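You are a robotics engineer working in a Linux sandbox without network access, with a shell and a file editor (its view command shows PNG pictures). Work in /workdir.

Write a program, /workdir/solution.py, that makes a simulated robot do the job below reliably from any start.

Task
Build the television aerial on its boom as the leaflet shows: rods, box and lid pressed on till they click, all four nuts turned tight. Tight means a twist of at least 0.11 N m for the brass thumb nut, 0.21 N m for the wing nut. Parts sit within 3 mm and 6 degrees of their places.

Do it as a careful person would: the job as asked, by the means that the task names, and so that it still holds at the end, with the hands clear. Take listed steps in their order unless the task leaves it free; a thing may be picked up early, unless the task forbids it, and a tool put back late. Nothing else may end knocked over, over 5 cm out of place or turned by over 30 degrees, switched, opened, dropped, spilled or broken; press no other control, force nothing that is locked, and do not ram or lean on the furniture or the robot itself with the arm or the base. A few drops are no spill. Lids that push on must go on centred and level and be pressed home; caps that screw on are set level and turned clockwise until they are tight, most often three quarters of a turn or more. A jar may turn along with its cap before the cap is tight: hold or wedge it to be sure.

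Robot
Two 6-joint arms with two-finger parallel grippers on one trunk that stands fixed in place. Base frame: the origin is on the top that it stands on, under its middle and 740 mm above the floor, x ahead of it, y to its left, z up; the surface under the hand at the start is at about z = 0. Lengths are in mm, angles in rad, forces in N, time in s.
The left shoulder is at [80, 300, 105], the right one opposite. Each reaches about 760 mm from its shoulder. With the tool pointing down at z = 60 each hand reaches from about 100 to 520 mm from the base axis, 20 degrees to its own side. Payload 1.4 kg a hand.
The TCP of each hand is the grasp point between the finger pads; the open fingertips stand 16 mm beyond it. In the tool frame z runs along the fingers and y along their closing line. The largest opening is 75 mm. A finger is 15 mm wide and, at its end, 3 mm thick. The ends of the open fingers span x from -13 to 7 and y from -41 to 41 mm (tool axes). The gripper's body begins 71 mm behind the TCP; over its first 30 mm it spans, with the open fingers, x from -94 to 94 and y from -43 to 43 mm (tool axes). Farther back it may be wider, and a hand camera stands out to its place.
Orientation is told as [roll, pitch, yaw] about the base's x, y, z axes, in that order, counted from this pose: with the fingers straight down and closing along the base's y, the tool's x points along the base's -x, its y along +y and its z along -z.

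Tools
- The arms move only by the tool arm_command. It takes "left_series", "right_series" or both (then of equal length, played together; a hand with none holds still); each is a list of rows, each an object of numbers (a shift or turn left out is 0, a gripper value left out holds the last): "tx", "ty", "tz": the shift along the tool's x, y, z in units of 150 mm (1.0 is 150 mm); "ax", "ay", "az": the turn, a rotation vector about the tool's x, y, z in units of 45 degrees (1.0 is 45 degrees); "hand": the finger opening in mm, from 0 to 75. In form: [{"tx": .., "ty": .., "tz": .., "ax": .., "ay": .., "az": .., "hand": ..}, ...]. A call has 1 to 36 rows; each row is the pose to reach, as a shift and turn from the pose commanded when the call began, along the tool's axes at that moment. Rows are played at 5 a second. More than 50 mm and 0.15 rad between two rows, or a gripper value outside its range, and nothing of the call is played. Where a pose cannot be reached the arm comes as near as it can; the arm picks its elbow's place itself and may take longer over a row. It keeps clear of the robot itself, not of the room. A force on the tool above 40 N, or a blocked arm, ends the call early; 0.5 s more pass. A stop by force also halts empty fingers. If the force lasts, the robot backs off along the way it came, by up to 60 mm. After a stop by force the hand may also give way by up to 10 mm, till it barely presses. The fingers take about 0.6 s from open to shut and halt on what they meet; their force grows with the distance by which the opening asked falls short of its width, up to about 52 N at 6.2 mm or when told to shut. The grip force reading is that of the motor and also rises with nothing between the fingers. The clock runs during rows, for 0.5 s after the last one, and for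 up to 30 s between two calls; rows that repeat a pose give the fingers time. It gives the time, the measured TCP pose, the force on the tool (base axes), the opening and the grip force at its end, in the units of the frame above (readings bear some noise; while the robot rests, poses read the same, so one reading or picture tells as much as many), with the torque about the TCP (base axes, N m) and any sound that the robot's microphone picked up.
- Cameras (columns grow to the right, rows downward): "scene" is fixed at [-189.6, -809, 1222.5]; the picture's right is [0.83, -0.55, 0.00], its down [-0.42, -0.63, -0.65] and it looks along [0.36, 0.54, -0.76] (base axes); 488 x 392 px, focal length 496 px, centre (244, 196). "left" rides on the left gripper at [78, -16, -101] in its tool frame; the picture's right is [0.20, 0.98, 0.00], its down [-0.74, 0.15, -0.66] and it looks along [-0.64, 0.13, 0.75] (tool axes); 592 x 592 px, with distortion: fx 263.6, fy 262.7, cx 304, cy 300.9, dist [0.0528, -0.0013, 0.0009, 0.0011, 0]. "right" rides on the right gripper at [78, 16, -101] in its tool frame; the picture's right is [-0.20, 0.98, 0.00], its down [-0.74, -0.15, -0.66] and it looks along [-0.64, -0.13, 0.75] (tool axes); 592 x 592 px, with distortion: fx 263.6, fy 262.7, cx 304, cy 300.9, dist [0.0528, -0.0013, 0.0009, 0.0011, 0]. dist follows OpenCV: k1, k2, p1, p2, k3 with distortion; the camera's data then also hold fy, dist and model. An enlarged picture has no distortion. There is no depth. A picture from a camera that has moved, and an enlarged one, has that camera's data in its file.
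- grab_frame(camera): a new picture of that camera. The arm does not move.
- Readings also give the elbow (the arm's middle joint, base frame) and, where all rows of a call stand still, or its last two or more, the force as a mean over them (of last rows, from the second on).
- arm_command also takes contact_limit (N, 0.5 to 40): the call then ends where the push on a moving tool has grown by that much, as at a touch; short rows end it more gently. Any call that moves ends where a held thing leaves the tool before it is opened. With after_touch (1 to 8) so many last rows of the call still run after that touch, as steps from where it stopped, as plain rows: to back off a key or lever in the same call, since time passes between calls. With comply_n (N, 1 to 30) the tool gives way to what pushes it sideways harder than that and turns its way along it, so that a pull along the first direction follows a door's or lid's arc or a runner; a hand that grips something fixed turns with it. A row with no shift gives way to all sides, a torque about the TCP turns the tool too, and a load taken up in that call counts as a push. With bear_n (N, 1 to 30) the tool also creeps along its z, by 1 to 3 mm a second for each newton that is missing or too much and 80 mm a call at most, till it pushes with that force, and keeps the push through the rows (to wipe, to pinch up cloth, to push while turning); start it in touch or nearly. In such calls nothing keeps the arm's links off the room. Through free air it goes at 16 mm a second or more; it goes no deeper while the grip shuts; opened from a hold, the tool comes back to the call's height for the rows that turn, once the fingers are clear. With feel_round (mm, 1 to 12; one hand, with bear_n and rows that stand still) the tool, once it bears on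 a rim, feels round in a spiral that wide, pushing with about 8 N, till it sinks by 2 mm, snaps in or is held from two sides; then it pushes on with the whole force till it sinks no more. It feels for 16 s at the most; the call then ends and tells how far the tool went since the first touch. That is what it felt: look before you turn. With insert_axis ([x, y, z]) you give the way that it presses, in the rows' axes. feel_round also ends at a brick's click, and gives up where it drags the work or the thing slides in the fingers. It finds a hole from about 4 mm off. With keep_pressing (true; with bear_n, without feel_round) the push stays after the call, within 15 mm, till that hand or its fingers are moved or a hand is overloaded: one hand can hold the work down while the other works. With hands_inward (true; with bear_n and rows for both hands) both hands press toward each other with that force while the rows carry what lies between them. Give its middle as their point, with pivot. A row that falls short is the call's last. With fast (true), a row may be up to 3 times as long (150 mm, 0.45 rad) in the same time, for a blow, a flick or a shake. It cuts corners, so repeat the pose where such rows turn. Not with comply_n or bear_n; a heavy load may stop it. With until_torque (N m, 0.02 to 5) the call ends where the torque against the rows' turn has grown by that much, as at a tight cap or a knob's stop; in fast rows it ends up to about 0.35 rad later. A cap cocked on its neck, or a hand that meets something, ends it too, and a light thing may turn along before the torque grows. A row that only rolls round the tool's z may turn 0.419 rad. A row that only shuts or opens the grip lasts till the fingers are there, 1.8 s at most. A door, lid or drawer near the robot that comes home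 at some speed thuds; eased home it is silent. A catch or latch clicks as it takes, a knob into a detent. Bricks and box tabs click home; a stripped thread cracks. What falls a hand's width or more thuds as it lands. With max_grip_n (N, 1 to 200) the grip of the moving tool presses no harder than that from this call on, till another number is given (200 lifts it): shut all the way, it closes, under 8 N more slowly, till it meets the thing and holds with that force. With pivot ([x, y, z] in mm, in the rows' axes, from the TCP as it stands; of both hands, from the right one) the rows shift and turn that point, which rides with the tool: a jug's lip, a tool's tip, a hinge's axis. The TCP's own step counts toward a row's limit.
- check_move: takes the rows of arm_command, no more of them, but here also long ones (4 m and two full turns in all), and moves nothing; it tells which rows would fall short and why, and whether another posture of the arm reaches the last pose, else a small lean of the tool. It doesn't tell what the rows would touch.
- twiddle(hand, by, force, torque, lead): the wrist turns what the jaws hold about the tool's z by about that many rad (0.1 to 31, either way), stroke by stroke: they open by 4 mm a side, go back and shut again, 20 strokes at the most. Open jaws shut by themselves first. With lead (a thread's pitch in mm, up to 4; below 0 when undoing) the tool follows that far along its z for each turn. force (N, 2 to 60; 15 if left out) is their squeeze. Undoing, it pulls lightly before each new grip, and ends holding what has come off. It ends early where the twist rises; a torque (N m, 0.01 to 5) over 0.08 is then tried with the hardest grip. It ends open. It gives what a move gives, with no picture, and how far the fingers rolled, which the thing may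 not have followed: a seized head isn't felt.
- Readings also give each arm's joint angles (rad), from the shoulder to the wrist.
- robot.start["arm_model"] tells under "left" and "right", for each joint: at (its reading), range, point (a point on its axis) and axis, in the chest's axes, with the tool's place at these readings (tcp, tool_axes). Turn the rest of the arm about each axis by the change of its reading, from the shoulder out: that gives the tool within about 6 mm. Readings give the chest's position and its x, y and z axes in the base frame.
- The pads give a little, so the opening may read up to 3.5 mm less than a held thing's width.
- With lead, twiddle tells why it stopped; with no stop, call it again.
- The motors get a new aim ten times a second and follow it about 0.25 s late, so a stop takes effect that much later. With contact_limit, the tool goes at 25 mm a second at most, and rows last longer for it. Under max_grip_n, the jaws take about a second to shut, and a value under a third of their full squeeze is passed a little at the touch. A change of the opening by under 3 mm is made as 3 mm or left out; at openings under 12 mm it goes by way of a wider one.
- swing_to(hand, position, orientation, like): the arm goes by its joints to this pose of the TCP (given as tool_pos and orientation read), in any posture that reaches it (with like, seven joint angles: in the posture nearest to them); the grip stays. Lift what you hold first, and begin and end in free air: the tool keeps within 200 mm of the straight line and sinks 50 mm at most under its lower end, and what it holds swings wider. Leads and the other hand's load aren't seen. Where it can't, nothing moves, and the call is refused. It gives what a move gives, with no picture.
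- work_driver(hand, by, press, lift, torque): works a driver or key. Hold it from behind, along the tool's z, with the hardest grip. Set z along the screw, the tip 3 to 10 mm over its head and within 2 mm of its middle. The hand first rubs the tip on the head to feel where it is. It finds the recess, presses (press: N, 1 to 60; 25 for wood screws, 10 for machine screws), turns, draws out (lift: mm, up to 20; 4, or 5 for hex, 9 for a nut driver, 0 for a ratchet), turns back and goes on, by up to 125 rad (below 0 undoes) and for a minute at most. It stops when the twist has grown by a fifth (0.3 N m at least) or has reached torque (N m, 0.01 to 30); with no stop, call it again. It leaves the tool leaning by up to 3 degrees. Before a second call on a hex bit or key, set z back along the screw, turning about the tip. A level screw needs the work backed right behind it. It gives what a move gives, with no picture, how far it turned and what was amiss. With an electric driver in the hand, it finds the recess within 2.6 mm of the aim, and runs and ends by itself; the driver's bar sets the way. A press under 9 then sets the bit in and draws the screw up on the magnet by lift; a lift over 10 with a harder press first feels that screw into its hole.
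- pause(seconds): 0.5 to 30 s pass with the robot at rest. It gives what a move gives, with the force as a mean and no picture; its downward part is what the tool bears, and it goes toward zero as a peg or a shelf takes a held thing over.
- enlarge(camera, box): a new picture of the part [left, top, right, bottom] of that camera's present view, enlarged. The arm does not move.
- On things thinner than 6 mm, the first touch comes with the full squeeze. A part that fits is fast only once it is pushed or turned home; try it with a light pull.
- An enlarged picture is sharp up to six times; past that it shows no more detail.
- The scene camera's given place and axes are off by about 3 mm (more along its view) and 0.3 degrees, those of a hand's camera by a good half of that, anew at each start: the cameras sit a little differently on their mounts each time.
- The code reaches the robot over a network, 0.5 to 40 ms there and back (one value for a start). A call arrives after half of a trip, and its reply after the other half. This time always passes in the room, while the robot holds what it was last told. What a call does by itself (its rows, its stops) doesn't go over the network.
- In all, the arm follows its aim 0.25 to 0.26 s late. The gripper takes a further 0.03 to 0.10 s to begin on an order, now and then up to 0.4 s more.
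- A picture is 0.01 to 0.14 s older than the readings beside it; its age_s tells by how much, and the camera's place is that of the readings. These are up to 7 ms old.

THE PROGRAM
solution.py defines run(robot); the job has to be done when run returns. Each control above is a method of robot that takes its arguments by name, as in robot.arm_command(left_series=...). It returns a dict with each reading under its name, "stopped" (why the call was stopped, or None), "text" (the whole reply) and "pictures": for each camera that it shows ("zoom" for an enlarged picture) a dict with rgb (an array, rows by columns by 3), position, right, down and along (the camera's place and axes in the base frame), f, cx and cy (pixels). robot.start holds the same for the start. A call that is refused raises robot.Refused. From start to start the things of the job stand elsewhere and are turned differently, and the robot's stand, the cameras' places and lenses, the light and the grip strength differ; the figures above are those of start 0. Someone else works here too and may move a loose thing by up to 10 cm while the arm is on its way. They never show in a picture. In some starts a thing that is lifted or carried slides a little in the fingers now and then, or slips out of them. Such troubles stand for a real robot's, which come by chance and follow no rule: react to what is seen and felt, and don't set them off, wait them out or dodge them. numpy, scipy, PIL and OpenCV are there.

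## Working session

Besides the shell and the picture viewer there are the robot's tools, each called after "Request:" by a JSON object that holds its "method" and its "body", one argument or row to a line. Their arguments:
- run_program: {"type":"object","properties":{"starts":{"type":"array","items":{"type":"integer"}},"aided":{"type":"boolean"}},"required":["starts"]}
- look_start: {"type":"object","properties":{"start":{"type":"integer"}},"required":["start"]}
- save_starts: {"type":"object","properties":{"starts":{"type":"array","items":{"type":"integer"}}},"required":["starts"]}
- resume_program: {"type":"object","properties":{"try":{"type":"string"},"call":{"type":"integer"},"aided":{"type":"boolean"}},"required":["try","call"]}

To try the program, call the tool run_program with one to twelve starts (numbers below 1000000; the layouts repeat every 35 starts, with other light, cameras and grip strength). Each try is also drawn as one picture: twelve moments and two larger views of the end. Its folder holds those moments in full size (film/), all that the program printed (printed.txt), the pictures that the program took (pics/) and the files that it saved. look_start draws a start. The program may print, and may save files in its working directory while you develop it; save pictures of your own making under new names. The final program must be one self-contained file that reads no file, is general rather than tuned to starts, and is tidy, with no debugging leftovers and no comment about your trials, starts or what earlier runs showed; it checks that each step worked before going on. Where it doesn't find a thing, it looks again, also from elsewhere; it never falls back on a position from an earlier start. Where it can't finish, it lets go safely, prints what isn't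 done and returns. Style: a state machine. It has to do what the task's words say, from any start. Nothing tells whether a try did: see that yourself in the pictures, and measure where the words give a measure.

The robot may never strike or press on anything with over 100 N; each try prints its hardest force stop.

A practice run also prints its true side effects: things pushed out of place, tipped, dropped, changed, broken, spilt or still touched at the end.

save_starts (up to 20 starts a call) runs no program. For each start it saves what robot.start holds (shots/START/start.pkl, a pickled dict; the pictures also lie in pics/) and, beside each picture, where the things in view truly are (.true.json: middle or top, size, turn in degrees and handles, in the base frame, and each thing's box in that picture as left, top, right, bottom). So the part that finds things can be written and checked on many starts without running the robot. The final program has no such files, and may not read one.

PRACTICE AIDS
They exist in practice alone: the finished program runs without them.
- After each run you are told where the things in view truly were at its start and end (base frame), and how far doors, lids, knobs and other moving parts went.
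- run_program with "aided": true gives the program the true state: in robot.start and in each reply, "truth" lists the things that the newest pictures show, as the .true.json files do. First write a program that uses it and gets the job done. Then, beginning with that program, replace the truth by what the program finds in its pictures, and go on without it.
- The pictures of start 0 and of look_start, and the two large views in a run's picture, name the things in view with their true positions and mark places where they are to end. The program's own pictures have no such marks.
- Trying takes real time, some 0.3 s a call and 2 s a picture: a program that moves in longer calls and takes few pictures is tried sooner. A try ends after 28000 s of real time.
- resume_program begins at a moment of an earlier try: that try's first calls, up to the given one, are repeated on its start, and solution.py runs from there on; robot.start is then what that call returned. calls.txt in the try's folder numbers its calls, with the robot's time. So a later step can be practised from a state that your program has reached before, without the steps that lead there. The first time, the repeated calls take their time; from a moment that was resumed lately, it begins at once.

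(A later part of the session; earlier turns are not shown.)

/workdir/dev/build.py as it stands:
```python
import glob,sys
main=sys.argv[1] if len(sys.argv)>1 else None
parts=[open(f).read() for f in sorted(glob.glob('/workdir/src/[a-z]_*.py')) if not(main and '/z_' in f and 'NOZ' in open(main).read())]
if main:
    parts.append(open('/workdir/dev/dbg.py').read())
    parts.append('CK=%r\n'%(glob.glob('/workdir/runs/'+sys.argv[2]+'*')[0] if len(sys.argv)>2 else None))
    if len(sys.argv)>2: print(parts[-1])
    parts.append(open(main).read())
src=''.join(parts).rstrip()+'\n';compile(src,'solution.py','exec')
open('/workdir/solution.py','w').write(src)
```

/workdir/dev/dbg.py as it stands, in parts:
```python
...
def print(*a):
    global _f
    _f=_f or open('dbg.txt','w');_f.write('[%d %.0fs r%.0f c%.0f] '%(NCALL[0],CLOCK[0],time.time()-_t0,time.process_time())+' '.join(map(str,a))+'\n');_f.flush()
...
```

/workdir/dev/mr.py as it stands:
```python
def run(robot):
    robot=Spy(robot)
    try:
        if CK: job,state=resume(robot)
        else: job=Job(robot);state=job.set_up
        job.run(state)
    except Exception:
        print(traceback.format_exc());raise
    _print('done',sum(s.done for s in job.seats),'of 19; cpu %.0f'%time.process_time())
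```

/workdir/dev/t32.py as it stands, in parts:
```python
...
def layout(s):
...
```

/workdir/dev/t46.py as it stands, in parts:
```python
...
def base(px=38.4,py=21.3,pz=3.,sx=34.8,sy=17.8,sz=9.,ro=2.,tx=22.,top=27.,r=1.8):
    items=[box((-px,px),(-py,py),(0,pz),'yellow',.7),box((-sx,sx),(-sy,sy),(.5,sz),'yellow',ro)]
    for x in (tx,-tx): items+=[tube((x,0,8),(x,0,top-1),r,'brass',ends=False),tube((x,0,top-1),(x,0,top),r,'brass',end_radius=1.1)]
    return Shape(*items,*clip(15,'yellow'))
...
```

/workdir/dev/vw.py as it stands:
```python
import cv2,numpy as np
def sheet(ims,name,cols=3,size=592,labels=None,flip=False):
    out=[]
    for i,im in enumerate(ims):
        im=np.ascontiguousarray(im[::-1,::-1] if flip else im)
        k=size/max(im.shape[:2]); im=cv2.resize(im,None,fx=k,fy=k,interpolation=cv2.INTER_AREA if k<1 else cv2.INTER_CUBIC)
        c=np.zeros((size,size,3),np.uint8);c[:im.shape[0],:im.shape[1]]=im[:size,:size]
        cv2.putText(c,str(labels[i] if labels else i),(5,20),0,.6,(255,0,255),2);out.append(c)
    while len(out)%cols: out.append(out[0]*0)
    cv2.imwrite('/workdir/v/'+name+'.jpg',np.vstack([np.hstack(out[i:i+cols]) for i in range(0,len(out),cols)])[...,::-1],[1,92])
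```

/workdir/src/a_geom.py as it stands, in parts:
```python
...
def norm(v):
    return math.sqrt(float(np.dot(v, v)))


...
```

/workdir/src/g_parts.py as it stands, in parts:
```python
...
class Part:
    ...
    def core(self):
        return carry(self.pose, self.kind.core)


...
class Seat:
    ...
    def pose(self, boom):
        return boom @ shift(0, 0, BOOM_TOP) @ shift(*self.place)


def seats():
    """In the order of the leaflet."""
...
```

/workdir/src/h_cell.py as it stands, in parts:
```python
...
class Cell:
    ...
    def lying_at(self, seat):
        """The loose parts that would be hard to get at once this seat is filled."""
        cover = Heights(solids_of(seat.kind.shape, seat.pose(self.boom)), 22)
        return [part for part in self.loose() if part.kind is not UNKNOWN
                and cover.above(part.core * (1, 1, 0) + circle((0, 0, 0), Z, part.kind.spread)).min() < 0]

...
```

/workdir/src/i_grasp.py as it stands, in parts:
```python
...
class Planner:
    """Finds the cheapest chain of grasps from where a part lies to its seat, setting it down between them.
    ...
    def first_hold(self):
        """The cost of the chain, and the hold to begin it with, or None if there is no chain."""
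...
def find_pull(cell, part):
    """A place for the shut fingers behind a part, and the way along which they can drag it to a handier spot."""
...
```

```bash
cd /workdir && cat src/d_arm.py src/e_room.py
```

```text
# ---------------------------------------------------------------------------
# An arm: its kinematics, the errors of its readings, and moving it in spite of friction
# ---------------------------------------------------------------------------

LINKS = np.array([(0, 0, 0), (20, 0, 105), (0, 0, 264), (-60, 0, 245), (0, 0, 74), (0, 0, 0)], float)
WRIST_TO_TCP = np.array([44.0, 0.0, 166.4])
STIFFNESS = np.array([80, 80, 80, 10, 10, 10.0])                    # N m / rad
PLAY = np.array([2.6, 0.5, 0.3, 1.0, 1.6, 0.7]) * 1e-3              # rad, between a motor and its link
JUMP = 5e-3                                                         # rad, of a joint that breaks loose
# Errors of the readings: six joint zeros (rad), the base's place (mm), and four joints' sag (rad / N m).
ERROR_MEAN = np.r_[np.zeros(9), np.array([0.08, 0.0, 0.44, 0.45]) * DEG]
ERROR_SPREAD = np.r_[np.array([1, 1, 1, 2.5, 2.5, 2.5]) * DEG, 5, 5, 4, np.array([0.04, 0.06, 0.15, 0.3]) * DEG]


class Trouble(Exception):
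    """A step has not gone as planned."""


class NoWay(Trouble):
    """A move could not be planned, so nothing has moved."""


def turns_about(axis, angles):
    """Rotation matrices about the x, y or z axis (0, 1 or 2)."""
    i, j = (axis + 1) % 3, (axis + 2) % 3
    R = np.zeros(np.shape(angles) + (3, 3))
    R[..., axis, axis] = 1
    R[..., i, i] = R[..., j, j] = np.cos(angles)
    R[..., j, i] = np.sin(angles)
    R[..., i, j] = -np.sin(angles)
    return R


class Kinematics:
    """All methods take one posture or pose, or a stack of them."""

    def __init__(self, model, chest):
        joints = [0, 1, 3, 4, 5, 6]
        self.base = np.r_[np.add(model["point"][0], chest)[:2], 0.0]
        self.mirror = math.copysign(1, self.base[1])
        self.limits = np.array(model["range"])[joints].T
        self.signs = np.array([-self.mirror, 1, 1, 1, -self.mirror, -self.mirror])
        self.errors = ERROR_MEAN.copy()

    def chain(self, q):
        """The tool's pose as the robot reckons it, and each joint's place and axis."""
        angles = (q - np.array([0, 0, 0, 0, math.pi / 2, 0])) * self.signs
        R, p, places, axes = np.eye(3), self.base + np.zeros(q.shape[:-1] + (3,)), [], []
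        for i, axis in enumerate((2, 1, 1, 1, 0, 2)):
            p = p + R @ LINKS[i]
            R = R @ turns_about(axis, angles[..., i])
            places.append(p)
            axes.append(R[..., axis] * self.signs[i])
        T = np.zeros(q.shape[:-1] + (4, 4))
        T[..., :3, :3], T[..., :3, 3], T[..., 3, 3] = R, p + R @ WRIST_TO_TCP, 1
        return T, np.stack(places, -2), np.stack(axes, -2)

    def roll(self, q):
        """How far the hand is turned clockwise about its z."""
        return q[..., 5] * self.signs[5]

    def jacobian(self, q):
        T, places, axes = self.chain(q)
        return np.concatenate([np.cross(axes, T[..., None, :3, 3] - places), axes], -1).swapaxes(-1, -2)

    def strain(self, q, force):
        """How far beyond the posture the joints have to aim for the tool to push with this force (N)."""
        return np.sum(self.jacobian(q)[..., :3, :] * np.asarray(force)[..., None], -2) / 1000 / STIFFNESS

    def weight_torques(self, q):
        """Torques (N m) of the arm's own weight on its four middle joints."""
        T, places, axes = self.chain(q)
        ends = np.concatenate([places[..., 2:, :], T[..., None, :3, 3]], -2)
        middles, masses = (places[..., 1:, :] + ends) / 2, np.array([1.2, 1.0, 0.4, 0.4, 0.7])
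        moments = [np.einsum("k,...kj->...j", masses[i:], middles[..., i:, :] - places[..., i + 1, None, :])
                   for i in range(4)]
        return np.sum(np.cross(np.stack(moments, -2), -9.81e-3 * Z) * axes[..., 1:5, :], -1)

    def bend(self, q):
        """True joint angles less the read ones."""
        bend = self.errors[:6] + np.zeros_like(q)
        bend[..., 1:5] += self.errors[9:] * self.weight_torques(q)
        return bend

    def pose_at(self, q):
        """The tool's true pose at these readings."""
        T = self.chain(q + self.bend(q))[0]
        T[..., :3, 3] += self.errors[6:9]
        return T

    def error_slopes(self, q):
        """The tool's nudge for a unit of each error."""
        J = self.jacobian(q + self.bend(q))
        return np.c_[J, np.eye(6, 3), J[:, 1:5] * self.weight_torques(q)]

    def solve(self, T):
        """The readings at which the tool truly has this pose, and their margin to the joints' ends (rad)."""
        R = T[..., :3, :3]
        x, y, z = np.moveaxis(T[..., :3, 3] - R @ WRIST_TO_TCP - self.base - self.errors[6:9], -1, 0)
        azimuth = np.arctan2(y, x)
        R = turns_about(2, -azimuth) @ R
        pitch = np.arctan2(R[..., 0, 2], R[..., 2, 2]) % (2 * math.pi)
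        out = np.hypot(x, y) - LINKS[4, 2] * np.sin(pitch) - LINKS[1, 0]
        up = z - LINKS[4, 2] * np.cos(pitch) - LINKS[1, 2]
        upper, fore = norm(LINKS[2]), norm(LINKS[3])
        stretch = (out ** 2 + up ** 2 - upper ** 2 - fore ** 2) / (2 * upper * fore)
        fold = np.arccos(np.clip(stretch, -1, 1))
        shoulder = np.arctan2(out, up) - np.arctan2(fore * np.sin(fold), upper + fore * np.cos(fold))
        elbow = fold - math.atan2(LINKS[3, 0], LINKS[3, 2])
        q = np.stack([azimuth, shoulder, elbow, pitch - shoulder - elbow, -np.arcsin(np.clip(R[..., 1, 2], -1, 1)),
                      np.arctan2(R[..., 1, 0], R[..., 1, 1])], -1) * self.signs
        q[..., 4] += math.pi / 2
        q -= self.bend(q - self.bend(q))
        margin = np.minimum(q - self.limits[0], self.limits[1] - q).min(-1)
        return q, np.minimum(margin, np.minimum(1.5 * (0.985 - stretch), shoulder + 0.75))


def line_between(A, B, step_mm=30.0, step_rad=0.1):
    """Poses along the straight way from A to B, without A."""
    d = gap(A, B)
    n = max(1, math.ceil(max(norm(d[:3]) / step_mm, norm(d[3:]) / step_rad)))
    return np.array([nudge(A, d * k / n) for k in range(1, n + 1)])


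class Arm(Kinematics):
    """The motors stop short of their aim by their friction, so each row leads its goal by that much."""

    def __init__(self, robot, side):
        super().__init__(robot.start["arm_model"][side], robot.start["chest position"])
        self.robot, self.side = robot, side
        self.mount = CAMERA[side]
        self.friction = np.array([4.5, 13, 11, 12, 11, 9]) * 1e-3
        self.droop = np.zeros(6)
        self.slack = np.zeros(6)              # on which side of its play each link is, -1 to 1
        self.motors, self.heard = None, ""
        self.note(robot.start)
        self.aim, self.aim_known = self.motors.copy(), False
        self.hand = self.opening

    def note(self, reply):
        """Take over the readings of a reply."""
        motors = np.array(reply[self.side + "_joint angles"])[[0, 1, 3, 4, 5, 6]]
        if self.motors is not None:
            self.slack = np.clip(self.slack + (motors - self.motors) / PLAY, -1, 1)
        self.motors, self.q = motors, motors - PLAY * self.slack
        self.pose = self.pose_at(self.q)
        self.opening = reply[self.side + "_finger_gap"]
        self.force = np.array(reply.get(self.side + "_mean force", reply[self.side + "_contact_force"]))
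        self.reply = reply

    def call(self, tool, **arguments):
        try:
            reply = getattr(self.robot, tool)(**arguments)
        except self.robot.Refused as refusal:
            raise Trouble(f"{tool} was refused: {refusal}") from refusal
        self.heard += str(reply.get("heard") or "")
        if self.side + "_joint angles" in reply:
            self.note(reply)
        return reply

    def send(self, aims, hand=None, **options):
        """Play these joint aims as rows.  Returns why the robot stopped early, or None."""
        for first in range(0, len(aims), 36):
            chunk = np.array(aims[first:first + 36])
            rows = []
            for T in inv(self.chain(self.aim)[0]) @ self.chain(chunk)[0]:
                numbers = np.r_[T[:3, 3] / 150, rotvec(T[:3, :3]) / (45 * DEG)]
                rows.append(dict(zip(("tx", "ty", "tz", "ax", "ay", "az"), numbers.tolist())))
            if hand is not None:
                rows[0]["hand"] = self.hand = float(hand)
            stopped = self.call("arm_command", **{self.side + "_series": rows}, **options)["stopped"]
            self.aim = chunk[-1]
            if stopped:
                self.aim, self.aim_known = self.motors.copy(), False
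                return stopped
        return None

    def anchor(self):
        """Give the robot an absolute aim, where the arm is now.  Only for free air."""
        aim = np.clip(self.motors, self.limits[0] + 0.02, self.limits[1] - 0.02)
        T = self.chain(aim)[0]
        self.call("swing_to", hand=self.side, position=T[:3, 3].tolist(), like=np.insert(aim, 2, 0).tolist(),
                  orientation=Rotation.from_matrix(T[:3, :3] @ DOWN).as_euler("xyz").tolist())
        self.aim, self.aim_known = aim, True

    def follow(self, path, push=(0, 0, 0), free=False, **options):
        """Go through these postures.  push gives a force (N) to bear with, for all rows or for each."""
        path = np.atleast_2d(path)
        loads = self.strain(path, push)
        held, way, aims = self.q.copy(), np.zeros(6), []
        for q, load in zip(path, loads):
            moves = np.abs(q - held) > 2e-3
            way[moves], held[moves] = np.sign(q - held)[moves], q[moves]
            aims.append(held + way * (self.friction + PLAY) + load - self.droop)
        rest = aims[-1] - way * self.friction
        before, rows = self.aim, []
        for aim in aims + [aims[-1], rest]:
            aim = np.clip(aim, self.limits[0] + 0.003, self.limits[1] - 0.003)
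            distance, angle = apart(*self.chain(np.array([before, aim]))[0])
            n = 1 + int(max(distance / 44, angle / 0.13))
            rows += [before + (aim - before) * k / n for k in range(1, n + 1)]
            before = aim
        start = self.q
        stopped = self.send(rows, **options)
        if free and self.aim_known:
            miss = self.q - path[-1]
            if np.abs(miss).max() > 0.035:
                self.aim_known = False
            else:
                far = np.abs(path[-1] - (path[-3] if len(path) > 2 else start)) > 0.01
                self.friction = np.clip(self.friction - 0.15 * far * way * miss, 0.002, 0.04)
                self.droop += 0.15 * far * miss
        return stopped

    def glide(self, T, step_mm=30.0, step_rad=0.1, **options):
        """Take the tool to a pose along a straight line."""
        path, margin = self.solve(line_between(self.pose, T, step_mm, step_rad))
        if margin.min() < -0.03:
            raise NoWay("a pose is out of reach")
        return self.follow(path, **options)

    def inch(self, steps):
        """Turn single joints by a little.  They stick and then jump, so each is led more and more until it has gone."""
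        way = np.sign(steps) * (np.abs(steps) > JUMP / 2)
        goal = self.q + steps
        for lead in (0.5, 0.7, 0.9, 1.1, 1.3, 1.6, 2.0, None):
            going = (way * (goal - self.q) > JUMP / 2) & (lead is not None)
            aim = np.where(going, goal + way * (PLAY + (lead or 0) * self.friction), self.motors) - self.droop
            stopped = way.any() and self.send([np.where(way != 0, aim, self.aim)])
            if stopped or not going.any():
                return stopped

    def settle(self, T, within=1.2):
        """Correct what is left between the TCP and a place close by: by the wrist, and by one more joint for the depth."""
        for _ in range(3):
            miss, J = gap(self.pose, T)[:3], self.jacobian(self.q)[:3]
            deep = max((1, 2), key=lambda joint: abs(J[:, joint] @ self.pose[:3, 2]))
            joints = [3, 4] + [deep] * bool(abs(miss @ self.pose[:3, 2]) > within)
            steps = np.zeros(6)
            steps[joints] = np.linalg.lstsq(J[:, joints], miss, rcond=None)[0]
            if norm(miss) < within or np.abs(steps).max() < JUMP / 2 or self.inch(steps):
                return

    def press(self, T):
        """Bear down at this pose harder and harder, until something snaps home.  Returns whether it has."""
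        q = self.solve(T)[0]
        for force in range(9, 40, 3):
            if self.follow([q, q], push=-force * Z) or "snap" in self.heard:
                break
        self.follow([q, q], push=np.outer((force / 2 * self.aim_known, 0), -Z))
        return "snap" in self.heard

    def grip(self, opening, **options):
        """Open or shut the fingers, and give them time to get there."""
        self.send([self.aim] * 4, hand=opening, **options)

    def look(self, points=None, border=1.15):
        """A picture of the hand's camera; enlarged round these points, if any are given."""
        box_px = None if points is None else self.frame_round(points, border)
        if box_px is None:
            view = View(self.call("grab_frame", camera=self.side)["pictures"][self.side])
        else:
            view = View(self.call("enlarge", camera=self.side, box=box_px)["pictures"]["zoom"])
        view.pose = self.pose @ self.mount
        return view

    def frame_round(self, points, border):
        """The square part of the picture that holds these points, or None if that is most of it."""
        uv = self.lens.pixels(carry(inv(self.pose @ self.mount), points))
        low, high = np.clip(uv.min(0), 0, self.lens.size), np.clip(uv.max(0), 0, self.lens.size)
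        side = max(border * (high - low).max(), self.lens.size[0] / 6)
        if side > 0.75 * self.lens.size[0]:
            return None
        corner = np.clip((low + high - side) / 2, 0, self.lens.size - side)
        return [int(v) for v in (*corner, *(corner + side))]

    def lens(self):
        return View(self.robot.start["pictures"][self.side])


# ---------------------------------------------------------------------------
# Obstacles, as maps of heights, and ways between them
# ---------------------------------------------------------------------------

WORK_AREA = ((-265, 435), (-505, 600))       # the table's free part, in the boom's frame
PARKED = np.array([-1.55, -0.1, 1.35, 1.2, math.pi / 2, 0.0])


class Heights:
    """The height of the obstacles over each square millimetre, with each widened by a margin."""
    CORNER, SIZE = np.array([-300, -1200]), (1300, 2400)

    def __init__(self, solids, margin):
        self.cells = np.zeros(self.SIZE, np.int16)
        for points in sorted(solids, key=lambda p: p[:, 2].max()):
            rim = cv2.convexHull(np.rint((points[:, :2] - self.CORNER)[:, ::-1] * 8).astype(np.int32))
            top = math.ceil(points[:, 2].max() - 0.3)
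            cv2.fillConvexPoly(self.cells, rim, top, shift=3)
            cv2.polylines(self.cells, [rim], True, top, round(2 * margin), shift=3)

    def above(self, P):
        """How far each point lies above the obstacles."""
        i, j = np.moveaxis(np.clip(np.rint(P[..., :2] - self.CORNER), 0, np.subtract(self.SIZE, 1)).astype(int), -1, 0)
        return P[..., 2] - self.cells[i, j]

    def clearance(self, points, poses):
        """The least height of the points above the obstacles, at each of the poses."""
        return self.above(carry_all(poses, points)).min(-1)


def solids_of(shape, T):
    return [carry(T, piece.points) for piece in shape.pieces]


def slab(xs, ys, top):
    return np.array([(x, y, top) for x in xs for y in ys], float)


def furniture(boom, leaflet):
    """What stands round the work: the cradle, the leaflet, the wall, and other people's kits."""
    (_, back), (right, left) = WORK_AREA
    room = [slab((back + 25, 700), (-1500, 1500), 900),
            slab((-130, back), (right - 30, -1500), 70), slab((230, back), (right - 200, -1500), 300),
            slab((-300, back), (left + 130, 1500), 170), slab((230, back), (left + 130, 1500), 300)]
    stand = [slab((x, 190), (-217, 217), (x + 14) * 265 / 142) for x in range(-4, 140, 10)]
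    return ([carry(boom, points) for points in room] + [carry(leaflet, points) for points in stand]
            + solids_of(BOOM, boom) + solids_of(STEP, boom))


class Obstacles:
    """What one arm has to keep clear of while the other is parked."""

    def __init__(self, arm, solids):
        self.arm = arm
        x, y, _ = arm.base
        solids = solids + [circle((x, y, 150), Z, 48), circle((x, -y, 450), Z, 70),
                           slab((x - 70, x + 80), (-y, -y * 2.5), 550), slab((-200, 55), (-90, 90), 500),
                           slab((x - 40, x + 40), (y - 102, y + 102), 8), slab((x - 40, x + 40), (-y - 102, -y + 102), 8)]
        self.tight, self.loose = Heights(solids, 1.5), Heights(solids, 9)

    def room(self, P):
        """How far the points lie above the obstacles, at the least; 0 if one of them is close beside an obstacle."""
        return np.minimum(self.tight.above(P).min(-1), np.maximum(self.loose.above(P).min(-1), 0))

    def bulk_clearance(self, q, T, opening):
        """Of the hand's body, the wrist and the forearm."""
        places = self.arm.chain(q)[1]
        round_it = np.array([(0, 0, -40), (35, 0, -20), (-35, 0, -20), (0, 40, -20), (0, -40, -20)])
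        links = [places[..., 3:4, :] * (1 - t) + places[..., 2:3, :] * t + round_it for t in (0, 0.3, 0.6)]
        return self.room(np.concatenate(links + [carry_all(T, hand_points(round(opening))[1])], -2))

    def far_clearance(self, q, T, opening, load=None):
        """Of the whole hand, and of the points that it carries."""
        points = hand_points(round(opening))[0][::3]
        points = points if load is None else np.r_[points, load]
        return np.minimum(self.room(carry_all(T, points)), self.bulk_clearance(q, T, opening))

    def routes(self, start, goal):
        """Corner postures of the ways to try: leaning the arm back more and more, then by a detour."""
        def raised(q, lean):
            return np.r_[q[0], max(q[1] - lean, min(q[1], -0.45)), q[2:]]

        leans = sorted(itertools.product((0, 0.12, 0.3, 0.55), repeat=2), key=sum)
        for a, b in leans:
            yield [start, raised(start, a), raised(goal, b), goal]
        dice = np.random.default_rng(0)
        for k in range(150):
            a, b = leans[k % len(leans)]
            first, last = raised(start, a), raised(goal, b)
            middle = np.r_[0.0, PARKED[1:]] if k % 3 else (first + last) / 2
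            vias = [np.where(dice.random(6) < 0.5, q, middle + dice.normal(0, 0.002 * k, 6)) for q in (first, last)]
            yield [start, first, *np.clip(vias, self.arm.limits[0] + 0.05, self.arm.limits[1] - 0.05), last, goal]

    def way_to(self, goal, opening, load=None):
        """Postures that lead to the goal, clear of everything."""
        arm, best = self.arm, (math.inf, None)
        ends = np.array([arm.q, goal])
        needed = np.clip(self.far_clearance(ends, arm.pose_at(ends), opening, load) - 2, 0, 15)
        for corners in self.routes(*ends):
            path = joint_path(arm, corners, 10)
            gone = 10.0 * np.arange(len(path))
            wanted = np.minimum(np.minimum(needed[0] + 0.2 * gone, needed[1] + 0.2 * gone[::-1]), 15)
            clear = self.far_clearance(path, arm.pose_at(path), opening, load)
            short = (wanted - clear + 20 * (clear < 0))[1:].max(initial=0)
            best = min(best, (short, corners), key=lambda item: item[0])
            if short <= 0:
                break
        if best[0] > 10:
            raise NoWay("there is no clear way")
        return joint_path(arm, best[1], 36)


def joint_path(kinematics, corners, step_mm):
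    """Postures between the corners, so close that no point of the hand moves much more than a step."""
    path = []
    for a, b in zip(corners, corners[1:]):
        T = kinematics.chain(np.linspace(a, b, 5))[0]
        moves = np.array([apart(A, B) for A, B in zip(T, T[1:])]).max(0) * 4
        path += list(np.linspace(a, b, 1 + math.ceil(max(moves[0], 330 * moves[1]) / step_mm))[1:])
    return np.array(path or [corners[-1]])


def tool_axes(heading, lean=0.0, roll=0.0, side_lean=0.0):
    """The tool pointing down, rolled about itself, then leaned outward along the heading."""
    return rot(Z * heading) @ rot(-Y * lean) @ rot(X * side_lean) @ rot(Z * roll) @ DOWN
```

```bash
cd /workdir && python dev/build.py dev/mr.py && python -c "
import time;t=time.time();import solution;print(time.time()-t)" && cat dev/env.py && ls runs | tail -3
```

```text
0.5918118953704834
import sys,pickle,glob,time,json,os
sys.path.insert(0,'/workdir/dev')
for _f in sorted(glob.glob('/workdir/src/[a-y]_*.py')): exec(compile(open(_f).read(),_f,'exec'))
from vw import sheet
np.set_printoptions(precision=2,suppress=True,linewidth=160)
def draw(view,items,blockers=(),k=1,count=500,crop=None):
    im=cv2.resize(view.rgb,None,fx=k,fy=k,interpolation=cv2.INTER_CUBIC) if k!=1 else view.rgb.copy()
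    cols=[(0,255,0),(255,0,255),(0,255,255),(255,0,0),(0,0,255)]
    for j,(shape,T) in enumerate(items):
        line=outline(shape,T,view,blockers,count)
        if len(line.points)==0: continue
        for u in (trace(line,T,view)[0]+.5)*k-.5: cv2.circle(im,(int(u[0]*16),int(u[1]*16)),14,cols[j%5],-1,cv2.LINE_AA,4)
    return im
def rectify(view,T,xs,ys,z,res):
    x,y=np.meshgrid(np.arange(*xs,res),np.arange(*ys,res))
    uv=view.project(carry(T,np.stack([x,y,x*0+z],-1)))
    return cv2.remap(view.rgb,uv.astype(np.float32),None,cv2.INTER_CUBIC)
def unpack(d):
    v=View.__new__(View);v.__dict__.update(d)
    w=View(dict(rgb=d['rgb'],f=1,cx=0,cy=0,right=X,down=Y,along=Z,position=Z));v.colour=w.colour;return v
def lastrun(k=-1): return sorted(glob.glob('/workdir/runs/*'))[k]
def survey(r):
    l=pickle.load(open(f'/workdir/runs/{r}/log.pkl','rb'));l['v']=[unpack(v[4]) for v in l['views']];return l
SURVEYS=['014_start1','015_start5','016_start0','016_start3','016_start8','016_start14']
NAMES={'short aerial rod':ROD,'long reflector rod':REFLECTOR,'mast clamp block':BLOCK,'mast clamp strap':STRAP,'wing nut':WING_NUT,'brass thumb nut':THUMB_NUT,'junction box base':BASE,'folded dipole':DIPOLE,'matching board':BOARD,'junction box lid':LID}
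def drawfit(view,shape,T,blockers=(),size=390,count=250,pad=8):
    line=outline(shape,T,view,blockers,count);uv,n,sc=trace(line,T,view);w=np.hypot(.3*sc,.7);off,cl=edge_offsets(view,uv,n,w)
    lo,hi=uv.min(0)-pad,uv.max(0)+pad;c=(lo+hi)/2;k=size/(hi-lo).max()
    M=np.array([[k,0,size/2-k*c[0]],[0,k,size/2-k*c[1]]]);im=cv2.warpAffine(view.rgb,M,(size,size),flags=cv2.INTER_CUBIC)
    for u,g in zip(uv*k+M[:,2],cl*(np.abs(off)<1.2*w)): cv2.circle(im,(int(u[0]*16),int(u[1]*16)),18,(0,255,0) if g>.5 else (255,0,0),-1,cv2.LINE_AA,4)
    return im
def gather(kind,S=None,runs=None,border=90,thr=.45):
    obs=[];S=S or kind.shape
    for r in runs or SURVEYS:
        l=survey(r)
        for t in l['truth'].values():
            if NAMES.get(t['name']) is not kind: continue
            c=np.array(t['centre'])+[l['boom'][0,3]-330,0,0]
            for (side,q,P,m,_),v in zip(l['views'],l['v']):
                if not v.inside(v.project(c[None]),border).all() or gripper(75).hides(carry(inv(P),c[None]),carry(inv(P),v.pose[:3,3]),15)[0]: continue
                rest=kind.rests[1] if t['tilt']>45 else kind.rests[0];best=None
                for y in (0,90,180,-90):
                    T=shift(c[0],c[1],0)@turn(Z,(t['yaw']+y)*DEG)@rest
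                    for T0 in slide(S,[T],v,12):
                        T0=kind.dropped(T0,v,0)
                        f=fit(S,T0,[v],trust((8,8,1.2),(.5,.5,10)),(),np.geomspace(2.5,.3,6),count=200)
                        if best is None or f.score>best.score: best=f;E=T0
                if best and best.score>thr: obs.append(dict(views=[v],T=best.pose,E=E,prior=trust((8,8,1.2),(.5,.5,10)),score=best.score))
    return obs
def offline(ck):
    exec(open('/workdir/dev/dbg.py').read().split('def listing')[0].replace('def print','def _p'),globals())
    class R: start={};Refused=Exception
    return restore(R(),glob.glob('/workdir/runs/'+ck+'*')[0],Hands)[0]
def tilt(T): return round(math.degrees(math.acos(np.clip(T[2,2],-1,1))))

@functools.lru_cache(None)
def _pics(run):
    d=glob.glob('/workdir/runs/%s*'%run)[0]
    calls=[int(l.split()[0]) for l in open(d+'/calls.txt') if 'enlarge' in l or 'grab_frame' in l]
    files=sorted(glob.glob(d+'/pics/*.png'),key=lambda f:int(os.path.basename(f).split('_')[0]))
    return dict(zip(calls[::-1],files[::-1]))
def pic(run,n):
    f=_pics(run).get(n)
    if not f: return None
    d=json.load(open(f[:-3]+'json'));d['rgb']=cv2.imread(f)[...,::-1];return View(d)
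032_start0
033_start0
034_start0
```

```bash
cd /workdir && cat dev/t32.py && ls dev | tr '\n' ' ' && ls shots/7
```

```text
import time;t=time.time()
from env import *
print(time.time()-t)
class R: pass
rng=np.random.default_rng(int(os.environ.get('SEED',0)))
OFF={BLOCK:90,STRAP:90,WING_NUT:0}
def layout(s):
    th={}
    for f in glob.glob(f'/workdir/shots/{s}/pics/*.true.json'):
        d=json.load(open(f))
        for t in (d if isinstance(d,list) else d['things']): th[t['name'],tuple(t['centre'])]=t
    rb=R();rb.start=pickle.load(open(f"/workdir/shots/{s}/start.pkl",'rb'))
    cell=Cell(rb);cell.surveyed=True;sv=View(rb.start['pictures']['scene'])
    x,y,_=boom_stripe([sv],np.arange(150,520,2.0),np.arange(-900,900,4.0))
    cell.boom=shift(330,round(y/20)*20,0);cell.leaflet=shift(585,scan_table(LEAFLET,sv,(520,650),(-550,550),6)[0][1,3],0)
    for t in th.values():
        k=NAMES.get(t['name'])
        if k:
            rest=k.rests[1] if t['tilt']>45 else k.rests[0]
            cell.parts.append(Part(k,shift(*t['centre'][:2],0)@turn(Z,(t['yaw']+OFF.get(k,90)+180*rng.integers(2))*DEG)@rest))
    return cell
if __name__=='__main__':
  for s in map(int,sys.argv[1:]):
    cell=layout(s);out=[];t0=time.time()
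    for S in seats():
        k=S.kind;seat=S.pose(cell.boom)
        ps=[p for p in cell.parts if p.kind is k and not p.mounted]
        if not ps: cell.parts.append(Part(k,seat,mounted=True));continue
        p=min(ps,key=lambda p:norm(p.core-seat[:3,3]));t=time.time()
        pl=Planner(cell,p,S);h=pl.first_hold();c,_,places=pl.chain(pl.row({cell.arms.index(h.arm)*len(pl.grasps)+pl.grasps.index(h.grasp):h})+pl.own) if h else (np.inf,0,0)
        r=min(norm(p.core[:2]-a.base[:2]) for a in cell.arms)
        out.append('%s r%d:%.1f/%d%s%s'%(k.name[-5:],r,c,len(places or ()),'' if h is None or h.cost<1 else '*',' NOLAST' if not np.isfinite(pl.last).any() else ''))
        p.pose=seat;p.mounted=True
    print(s,cell.boom[1,3],'%.0fs'%(time.time()-t0),' | '.join(out),flush=True)
base.py build.py dbg.py env.py kin.py l.sh m1.py m10.py m11.py m2.py m3.py m4.py m5.py m6.py m7.py m8.py m9.py m_survey.py mosaic.py mr.py pfit.py sh.py shapes0.py stats.py t1.py t10.py t11.py t12.py t13.py t14.py t15.py t16.py t17.py t18.py t19.py t2.py t20.py t21.py t22.py t23.py t24.py t25.py t26.py t27.py t28.py t29.py t3.py t30.py t31.py t32.py t33.py t34.py t35.py t36.py t37.py t4.py t40.py t41.py t42.py t43.py t44.py t45.py t46.py t5.py t6.py t7.py t8.py t9.py vw.py pics
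start.pkl
```

```bash
cd /workdir && export OMP_NUM_THREADS=1 OPENBLAS_NUM_THREADS=1 && cat > dev/t47.py <<'E'
from t32 import *
for s in map(int,sys.argv[1:]):
    cell=layout(s);out=[];t0=time.time()
    for S in seats():
        k=S.kind;seat=S.pose(cell.boom)
        ps=[p for p in cell.parts if p.kind is k and not p.mounted]
        if not ps: cell.parts.append(Part(k,seat,mounted=True));continue
        p=min(ps,key=lambda p:norm(p.core-seat[:3,3]))
        ly=cell.lying_at(S)
        if ly: print(s,k.name,'lying at seat:',[(x.kind.name,x.core.round()) for x in ly])
        for it in range(4):
            t=time.time();c,h=Planner(cell,p,S).first_hold()
            if c<=5.5:
                if it: print('    then cost %.1f'%c)
                break
            t1=time.time();h,way=find_pull(cell,p)
            print(s,k.name,p.core.round(),'r%d'%min(norm(p.core[:2]-a.base[:2]) for a in cell.arms),'cost %.1f'%c,'pull',None if h is None else (way.round(),h.tool[:3,3].round(),h.tool[:3,2].round(2),round(h.cost,2)),'t %.1f %.1f'%(t1-t,time.time()-t1),flush=True)
            if h is None: break
            p.pose=pose(way)@p.pose
        p.pose=seat;p.mounted=True
E
cd dev && (python t47.py 0 1 2 3 4 5 6 7 8 9 > /tmp/a.txt 2>&1 &  python t47.py 10 11 12 13 14 15 16 17 18 19 > /tmp/b.txt 2>&1; wait; cat /tmp/a.txt /tmp/b.txt)
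```

```text
0.6674816608428955
0 rod [ 587. -437.    8.] r544 cost 6.6 pull (array([-90.,   0.,   0.]), array([ 624., -435.,   18.]), array([ 0.55, -0.14, -0.83]), np.float64(0.63)) t 2.0 3.1
    then cost 4.1
1 wing nut [ 595. -346.    6.] r537 cost 7.6 pull (array([-85.,  31.,   0.]), array([ 617., -356.,   17.]), array([ 0.56, -0.05, -0.83]), np.float64(0.38)) t 0.9 1.3
    then cost 4.9
4 dipole lying at seat: [('board', array([426., -19.,   3.]))]
5 rod [ 619. -514.    8.] r598 cost 5.9 pull (array([-85.,  31.,   0.]), array([ 653., -526.,   17.]), array([ 0.53, -0.2 , -0.83]), np.float64(1.28)) t 1.3 2.9
    then cost 4.0
7 clamp block [738. 383.  11.] r682 cost inf pull None t 0.2 1.0
8 dipole lying at seat: [('board', array([464., -58.,   3.])), ('reflector', array([237., -49.,   8.]))]
9 clamp block [687. 575.  11.] r684 cost inf pull None t 0.2 1.1
0.6403625011444092
14 box base lying at seat: [('thumb nut', array([382., 298.,   8.]))]
14 dipole lying at seat: [('thumb nut', array([382., 298.,   8.]))]
14 board lying at seat: [('thumb nut', array([382., 298.,   8.]))]
14 thumb nut lying at seat: [('thumb nut', array([382., 298.,   8.]))]
14 thumb nut [382. 298.   8.] r322 cost inf pull None t 1.4 1.1
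14 rod lying at seat: [('rod', array([421., 242.,   8.]))]
15 dipole lying at seat: [('lid', array([440., 165.,  18.]))]
16 rod [ 686. -519.    8.] r663 cost 7.1 pull None t 1.8 2.2
17 box base lying at seat: [('thumb nut', array([390.,  42.,   8.]))]
17 dipole lying at seat: [('thumb nut', array([390.,  42.,   8.]))]
17 board lying at seat: [('thumb nut', array([390.,  42.,   8.]))]
18 wing nut [483. -72.   6.] r480 cost 5.6 pull (array([-56.,  21.,   0.]), array([505., -83.,  19.]), array([ 0.26,  0.14, -0.96]), np.float64(0.15)) t 1.3 2.3
    then cost 5.0
18 dipole lying at seat: [('board', array([193.,   4.,   3.]))]
19 dipole lying at seat: [('board', array([238.,  35.,   3.]))]
19 board [238.  35.   3.] r319 cost inf pull None t 0.5 0.0
```

```bash
cd /workdir && cat src/b_shapes.py && python - <<'E'
import cv2,numpy as np
ims=[cv2.resize(cv2.imread(f'/workdir/shots/{s}/pics/000_scene.png'),None,fx=1.6,fy=1.6,interpolation=cv2.INTER_CUBIC) for s in (7,9)]
cv2.imwrite('v/a.jpg',np.hstack(ims))
E
ls shots/7/pics
```

```text
# ---------------------------------------------------------------------------
# The gripper, in the tool's frame
# ---------------------------------------------------------------------------

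TIP = 15.0                                   # the fingertips, along the tool's z
CAMERA = {"left": pose((77.8, -16.1, -101.4), rot(np.array([-34.36, -27.96, 74.72]) * DEG)),
          "right": pose((77.8, 16.1, -101.4), rot(np.array([-29.5, -36.25, 96.8]) * DEG))}


def finger_pieces(opening):
    pieces = []
    for s in (1, -1):
        def section(z, xs, ys):
            return [(x, s * (opening / 2 + y), z) for x in xs for y in ys]

        pieces += [Piece(section(14.8, (5.5, -5.1), (0, 2.7)) + section(7.3, (6.1,), (0, 4))
                         + section(1.2, (-17.3,), (0,)) + section(-12.1, (5.9, -29.3), (0.8, 7.3)),
                         "black", creases=False),
                   Piece(section(-11.1, (5.9, -28.6), (0.8, 6.9)) + section(-51.2, (5.7, -64.8), (3.2, 23.9)),
                         "black", creases=False)]
    return pieces


@functools.lru_cache(200)
def fingers(opening):
    """The two fingers, with only the edges that stand out against what lies behind them."""
    shape = Shape(*finger_pieces(opening))
    za, zb = shape.edges[:, 2], shape.edges[:, 5]
    keep = (np.abs(za - zb) > 0.01) | (za > 0)
    shape.edges, shape.tones = shape.edges[keep], shape.tones[keep]
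    return shape


@functools.lru_cache(200)
def gripper(opening):
    """All of the hand that its camera can see."""
    half = opening / 2 + 26
    return Shape(*finger_pieces(opening), box((-95, 8), (-half, half), (-74, -63), "black"),
                 box((-90, 8), (-46, 46), (-92, -72), "black"), tube((-44, 0, -90), (-44, 0, -200), 31, "black"),
                 *[box((-68, 7), (s * (opening / 2 + 3), s * half), (-64, -50), "black") for s in (1, -1)])


@functools.lru_cache(200)
def hand_points(opening):
    """Points on the fingers, and on the rest of the hand with its camera and wrist."""
    rest = Shape(*gripper(opening).pieces[4:], tube((-44, 0, -125), (78, 0, -104), 8, "black"),
                 box((63, 93), (-31, 31), (-116, -86), "black"), box((-120, -10), (-35, 35), (-200, -135), "black"))
    return fingers(opening).skin(4), rest.skin(14)


# ---------------------------------------------------------------------------
# The boom and the parts.  The boom's frame lies on the table under its middle, with y toward the
# clamp studs; each part's frame has the same axes once the part is in its place.
# ---------------------------------------------------------------------------

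BOOM_TOP, STUD_TOP = 31.0, 75.0
STUDS = (262.0, 210.0)
REFLECTOR_HOLE, BOX_HOLE = 170.0, 91.0
ROD_HOLES = tuple(39.0 - 43.0 * k for k in range(8))
TERMINALS = (22.0, -22.0)
GLEAM = 1.5                                  # radius of the part of a bright tube that stands out against the wood


def boom_items(slender=0.5):
    """The boom in its cradle; the long edges, which tell nothing along the boom, count for less."""
    items = [weighted(slender, box((-7.5, 7.5), (-278.2, 278.2), (16, BOOM_TOP), "metal")),
             weighted(0.6 * slender, box((-23.6, 23.6), (-288.7, 288.7), (0, 7.4), "wood"))]
    for s in (1, -1):
        items.append(box((-14.6, 14.6), (s * 278.2, s * 288), (6, 25.5), "wood"))
        items += [box((s * 7.8, s * 19.8), (y - 6, y + 6), (6, 27.8), "wood") for y in (236, -25.4, -240.2)]
    for y in STUDS:
        items += [tube((0, y, 30), (0, y, 74), 2.7, "metal", ends=False),
                  tube((0, y, 74), (0, y, STUD_TOP), 2.7, "metal", end_radius=1.7)]
    return items + [hole((0, y, BOOM_TOP), Z, 2.2, 4) for y in (REFLECTOR_HOLE, BOX_HOLE, *ROD_HOLES)]


def clip(half, tone, outside=12.0, top=0.0):
    """The two legs that go astride the boom, and the peg between them."""
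    legs = [prism([(s * 7.8, top), (s * outside, top), (s * outside, -11), (s * 9.3, -11), (s * 7.8, -8)], 1, (-half, half), tone)
            for s in (1, -1)]
    return [*legs, tube((0, 0, 1), (0, 0, -4.9), 2.4, tone, ends=False), tube((0, 0, -4.9), (0, 0, -6), 2.4, tone, end_radius=1.2)]


def rod_shape(half, tone):
    items = [box((-11.75, 11.75), (-7.8, 7.8), (0, 16), tone, 1.45), *clip(7.9, tone, 11.8, 1.4)]
    for s in (1, -1):
        items += [weighted(0.2, tube((s * 11, 0, 4.6), (s * (half - 2.9), 0, 4.6), GLEAM, "metal", ends=False)),
                  weighted(1.5, tube((s * (half - 2.9), 0, 4.6), (s * (half + 2.9), 0, 4.6), 3.1, tone))]
    return Shape(*items)


def block_shape():
    items = []
    for s in (1, -1):
        items += [tube((0, s * 26, 0), (0, s * 26, 22), 10, "black"), hole((0, s * 26, 22), Z, 3.4),
                  prism([(0, 0), (s * 21, 0), (s * 21, 20), (s * 14, 20), (0, 7)], 0, (-9, 9), "black")]
    return Shape(*items)


def strap_shape():
    items = [prism([(-8, 16), (8, 16), (6.5, 12), (-6.5, 12)], 0, (-9, 9), "steel")]
    for s in (1, -1):
        items += [tube((0, s * 26, 0), (0, s * 26, 4), 10, "steel"), hole((0, s * 26, 4), Z, 3.4),
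                  prism([(s * 8, 16), (s * 6.5, 12), (s * 17, 0.3), (s * 19, 4)], 0, (-9, 9), "steel")]
    return Shape(*items)


def wing_nut_shape():
    wings = [prism([(s * 4.5, 2.5), (s * 15, 13), (s * 15, 22), (s * 9, 22), (s * 4.7, 11)], 1, (-1.5, 1.5), "steel")
             for s in (1, -1)]
    return Shape(tube((0, 0, 0), (0, 0, 9), 6, "steel"), hole((0, 0, 0), -Z, 4), hole((0, 0, 9), Z, 3), *wings)


def thumb_nut_shape():
    return Shape(tube((0, 0, 0), (0, 0, 17), 7.1, "brass"), hole((0, 0, 17), Z, 2.05), hole((0, 0, 0), -Z, 3))


def base_shape():
    items = [box((-38.4, 38.4), (-21.3, 21.3), (0, 3), "yellow", 0.7), box((-34.8, 34.8), (-17.8, 17.8), (0.5, 9), "yellow", 2)]
    for x in TERMINALS:
        items += [tube((x, 0, 8), (x, 0, 26), 1.8, "brass", ends=False), tube((x, 0, 26), (x, 0, 27), 1.8, "brass", end_radius=1.1)]
    return Shape(*items, *clip(15, "yellow"))


def dipole_shape():
    items = [box((-11.8, 11.8), (-6.9, 6.9), (0, 28), "black", 1.8)]
    for s in (1, -1):
        bend = [(s * (82.5 + 17.7 * math.sin(a)), 17.7 * (math.cos(a) - 1), 11.5) for a in np.linspace(0, math.pi, 8)]
        path = [(s * 11, 0, 11.5), *bend, (s * 28, -35.4, 11.5)]
        items += [weighted(0.3, tube(a, b, GLEAM, "metal", ends=False)) for a, b in zip(path, path[1:])]
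        items += [tube((s * 22, -35.4, 8.6), (s * 22, -35.4, 13.4), 6.8, "metal"), hole((s * 22, -35.4, 13.4), Z, 2.1)]
    return Shape(*items)


def board_shape():
    return Shape(box((-29, 29), (-11, 11), (0, 1.6), "green"), box((-6, 6), (-7.2, 7.2), (0.6, 13), "black", 2.8),
                 *[hole((x, 0, 1.6), Z, 2.5) for x in TERMINALS])


def lid_shape():
    mouth = np.array([(x, y, 0) for x, y in ((-36, -19), (36, -19), (36, 19), (-36, 19))])
    notches = [Rim(np.array([(s * 38.5, y, z) for y, z in ((-4.9, 0), (-4.9, 11.6), (4.9, 11.6), (4.9, 0))]), s * X) for s in (1, -1)]
    return Shape(box((-38.5, 38.5), (-21.4, 21.4), (0, 33.6), "yellow"), box((-38.5, 38.5), (-21.4, 21.4), (33, 35), "yellow", 0.8),
                 Rim(mouth, -Z), *notches)


BOOM = Shape(*boom_items())
STEP = Shape(box((-15, 65), (315, 377), (0, 6), "wood"), box((-15, 65), (315, 338), (5, 14), "wood"))
LEAFLET = Shape(prism([(0, 0), (3, 0), (145, 265), (142, 265)], 1, (-212, 212), "white"))


000_left.json
000_left.png
000_left.true.json
000_right.json
000_right.png
000_right.true.json
000_scene.json
000_scene.png
000_scene.true.json
```

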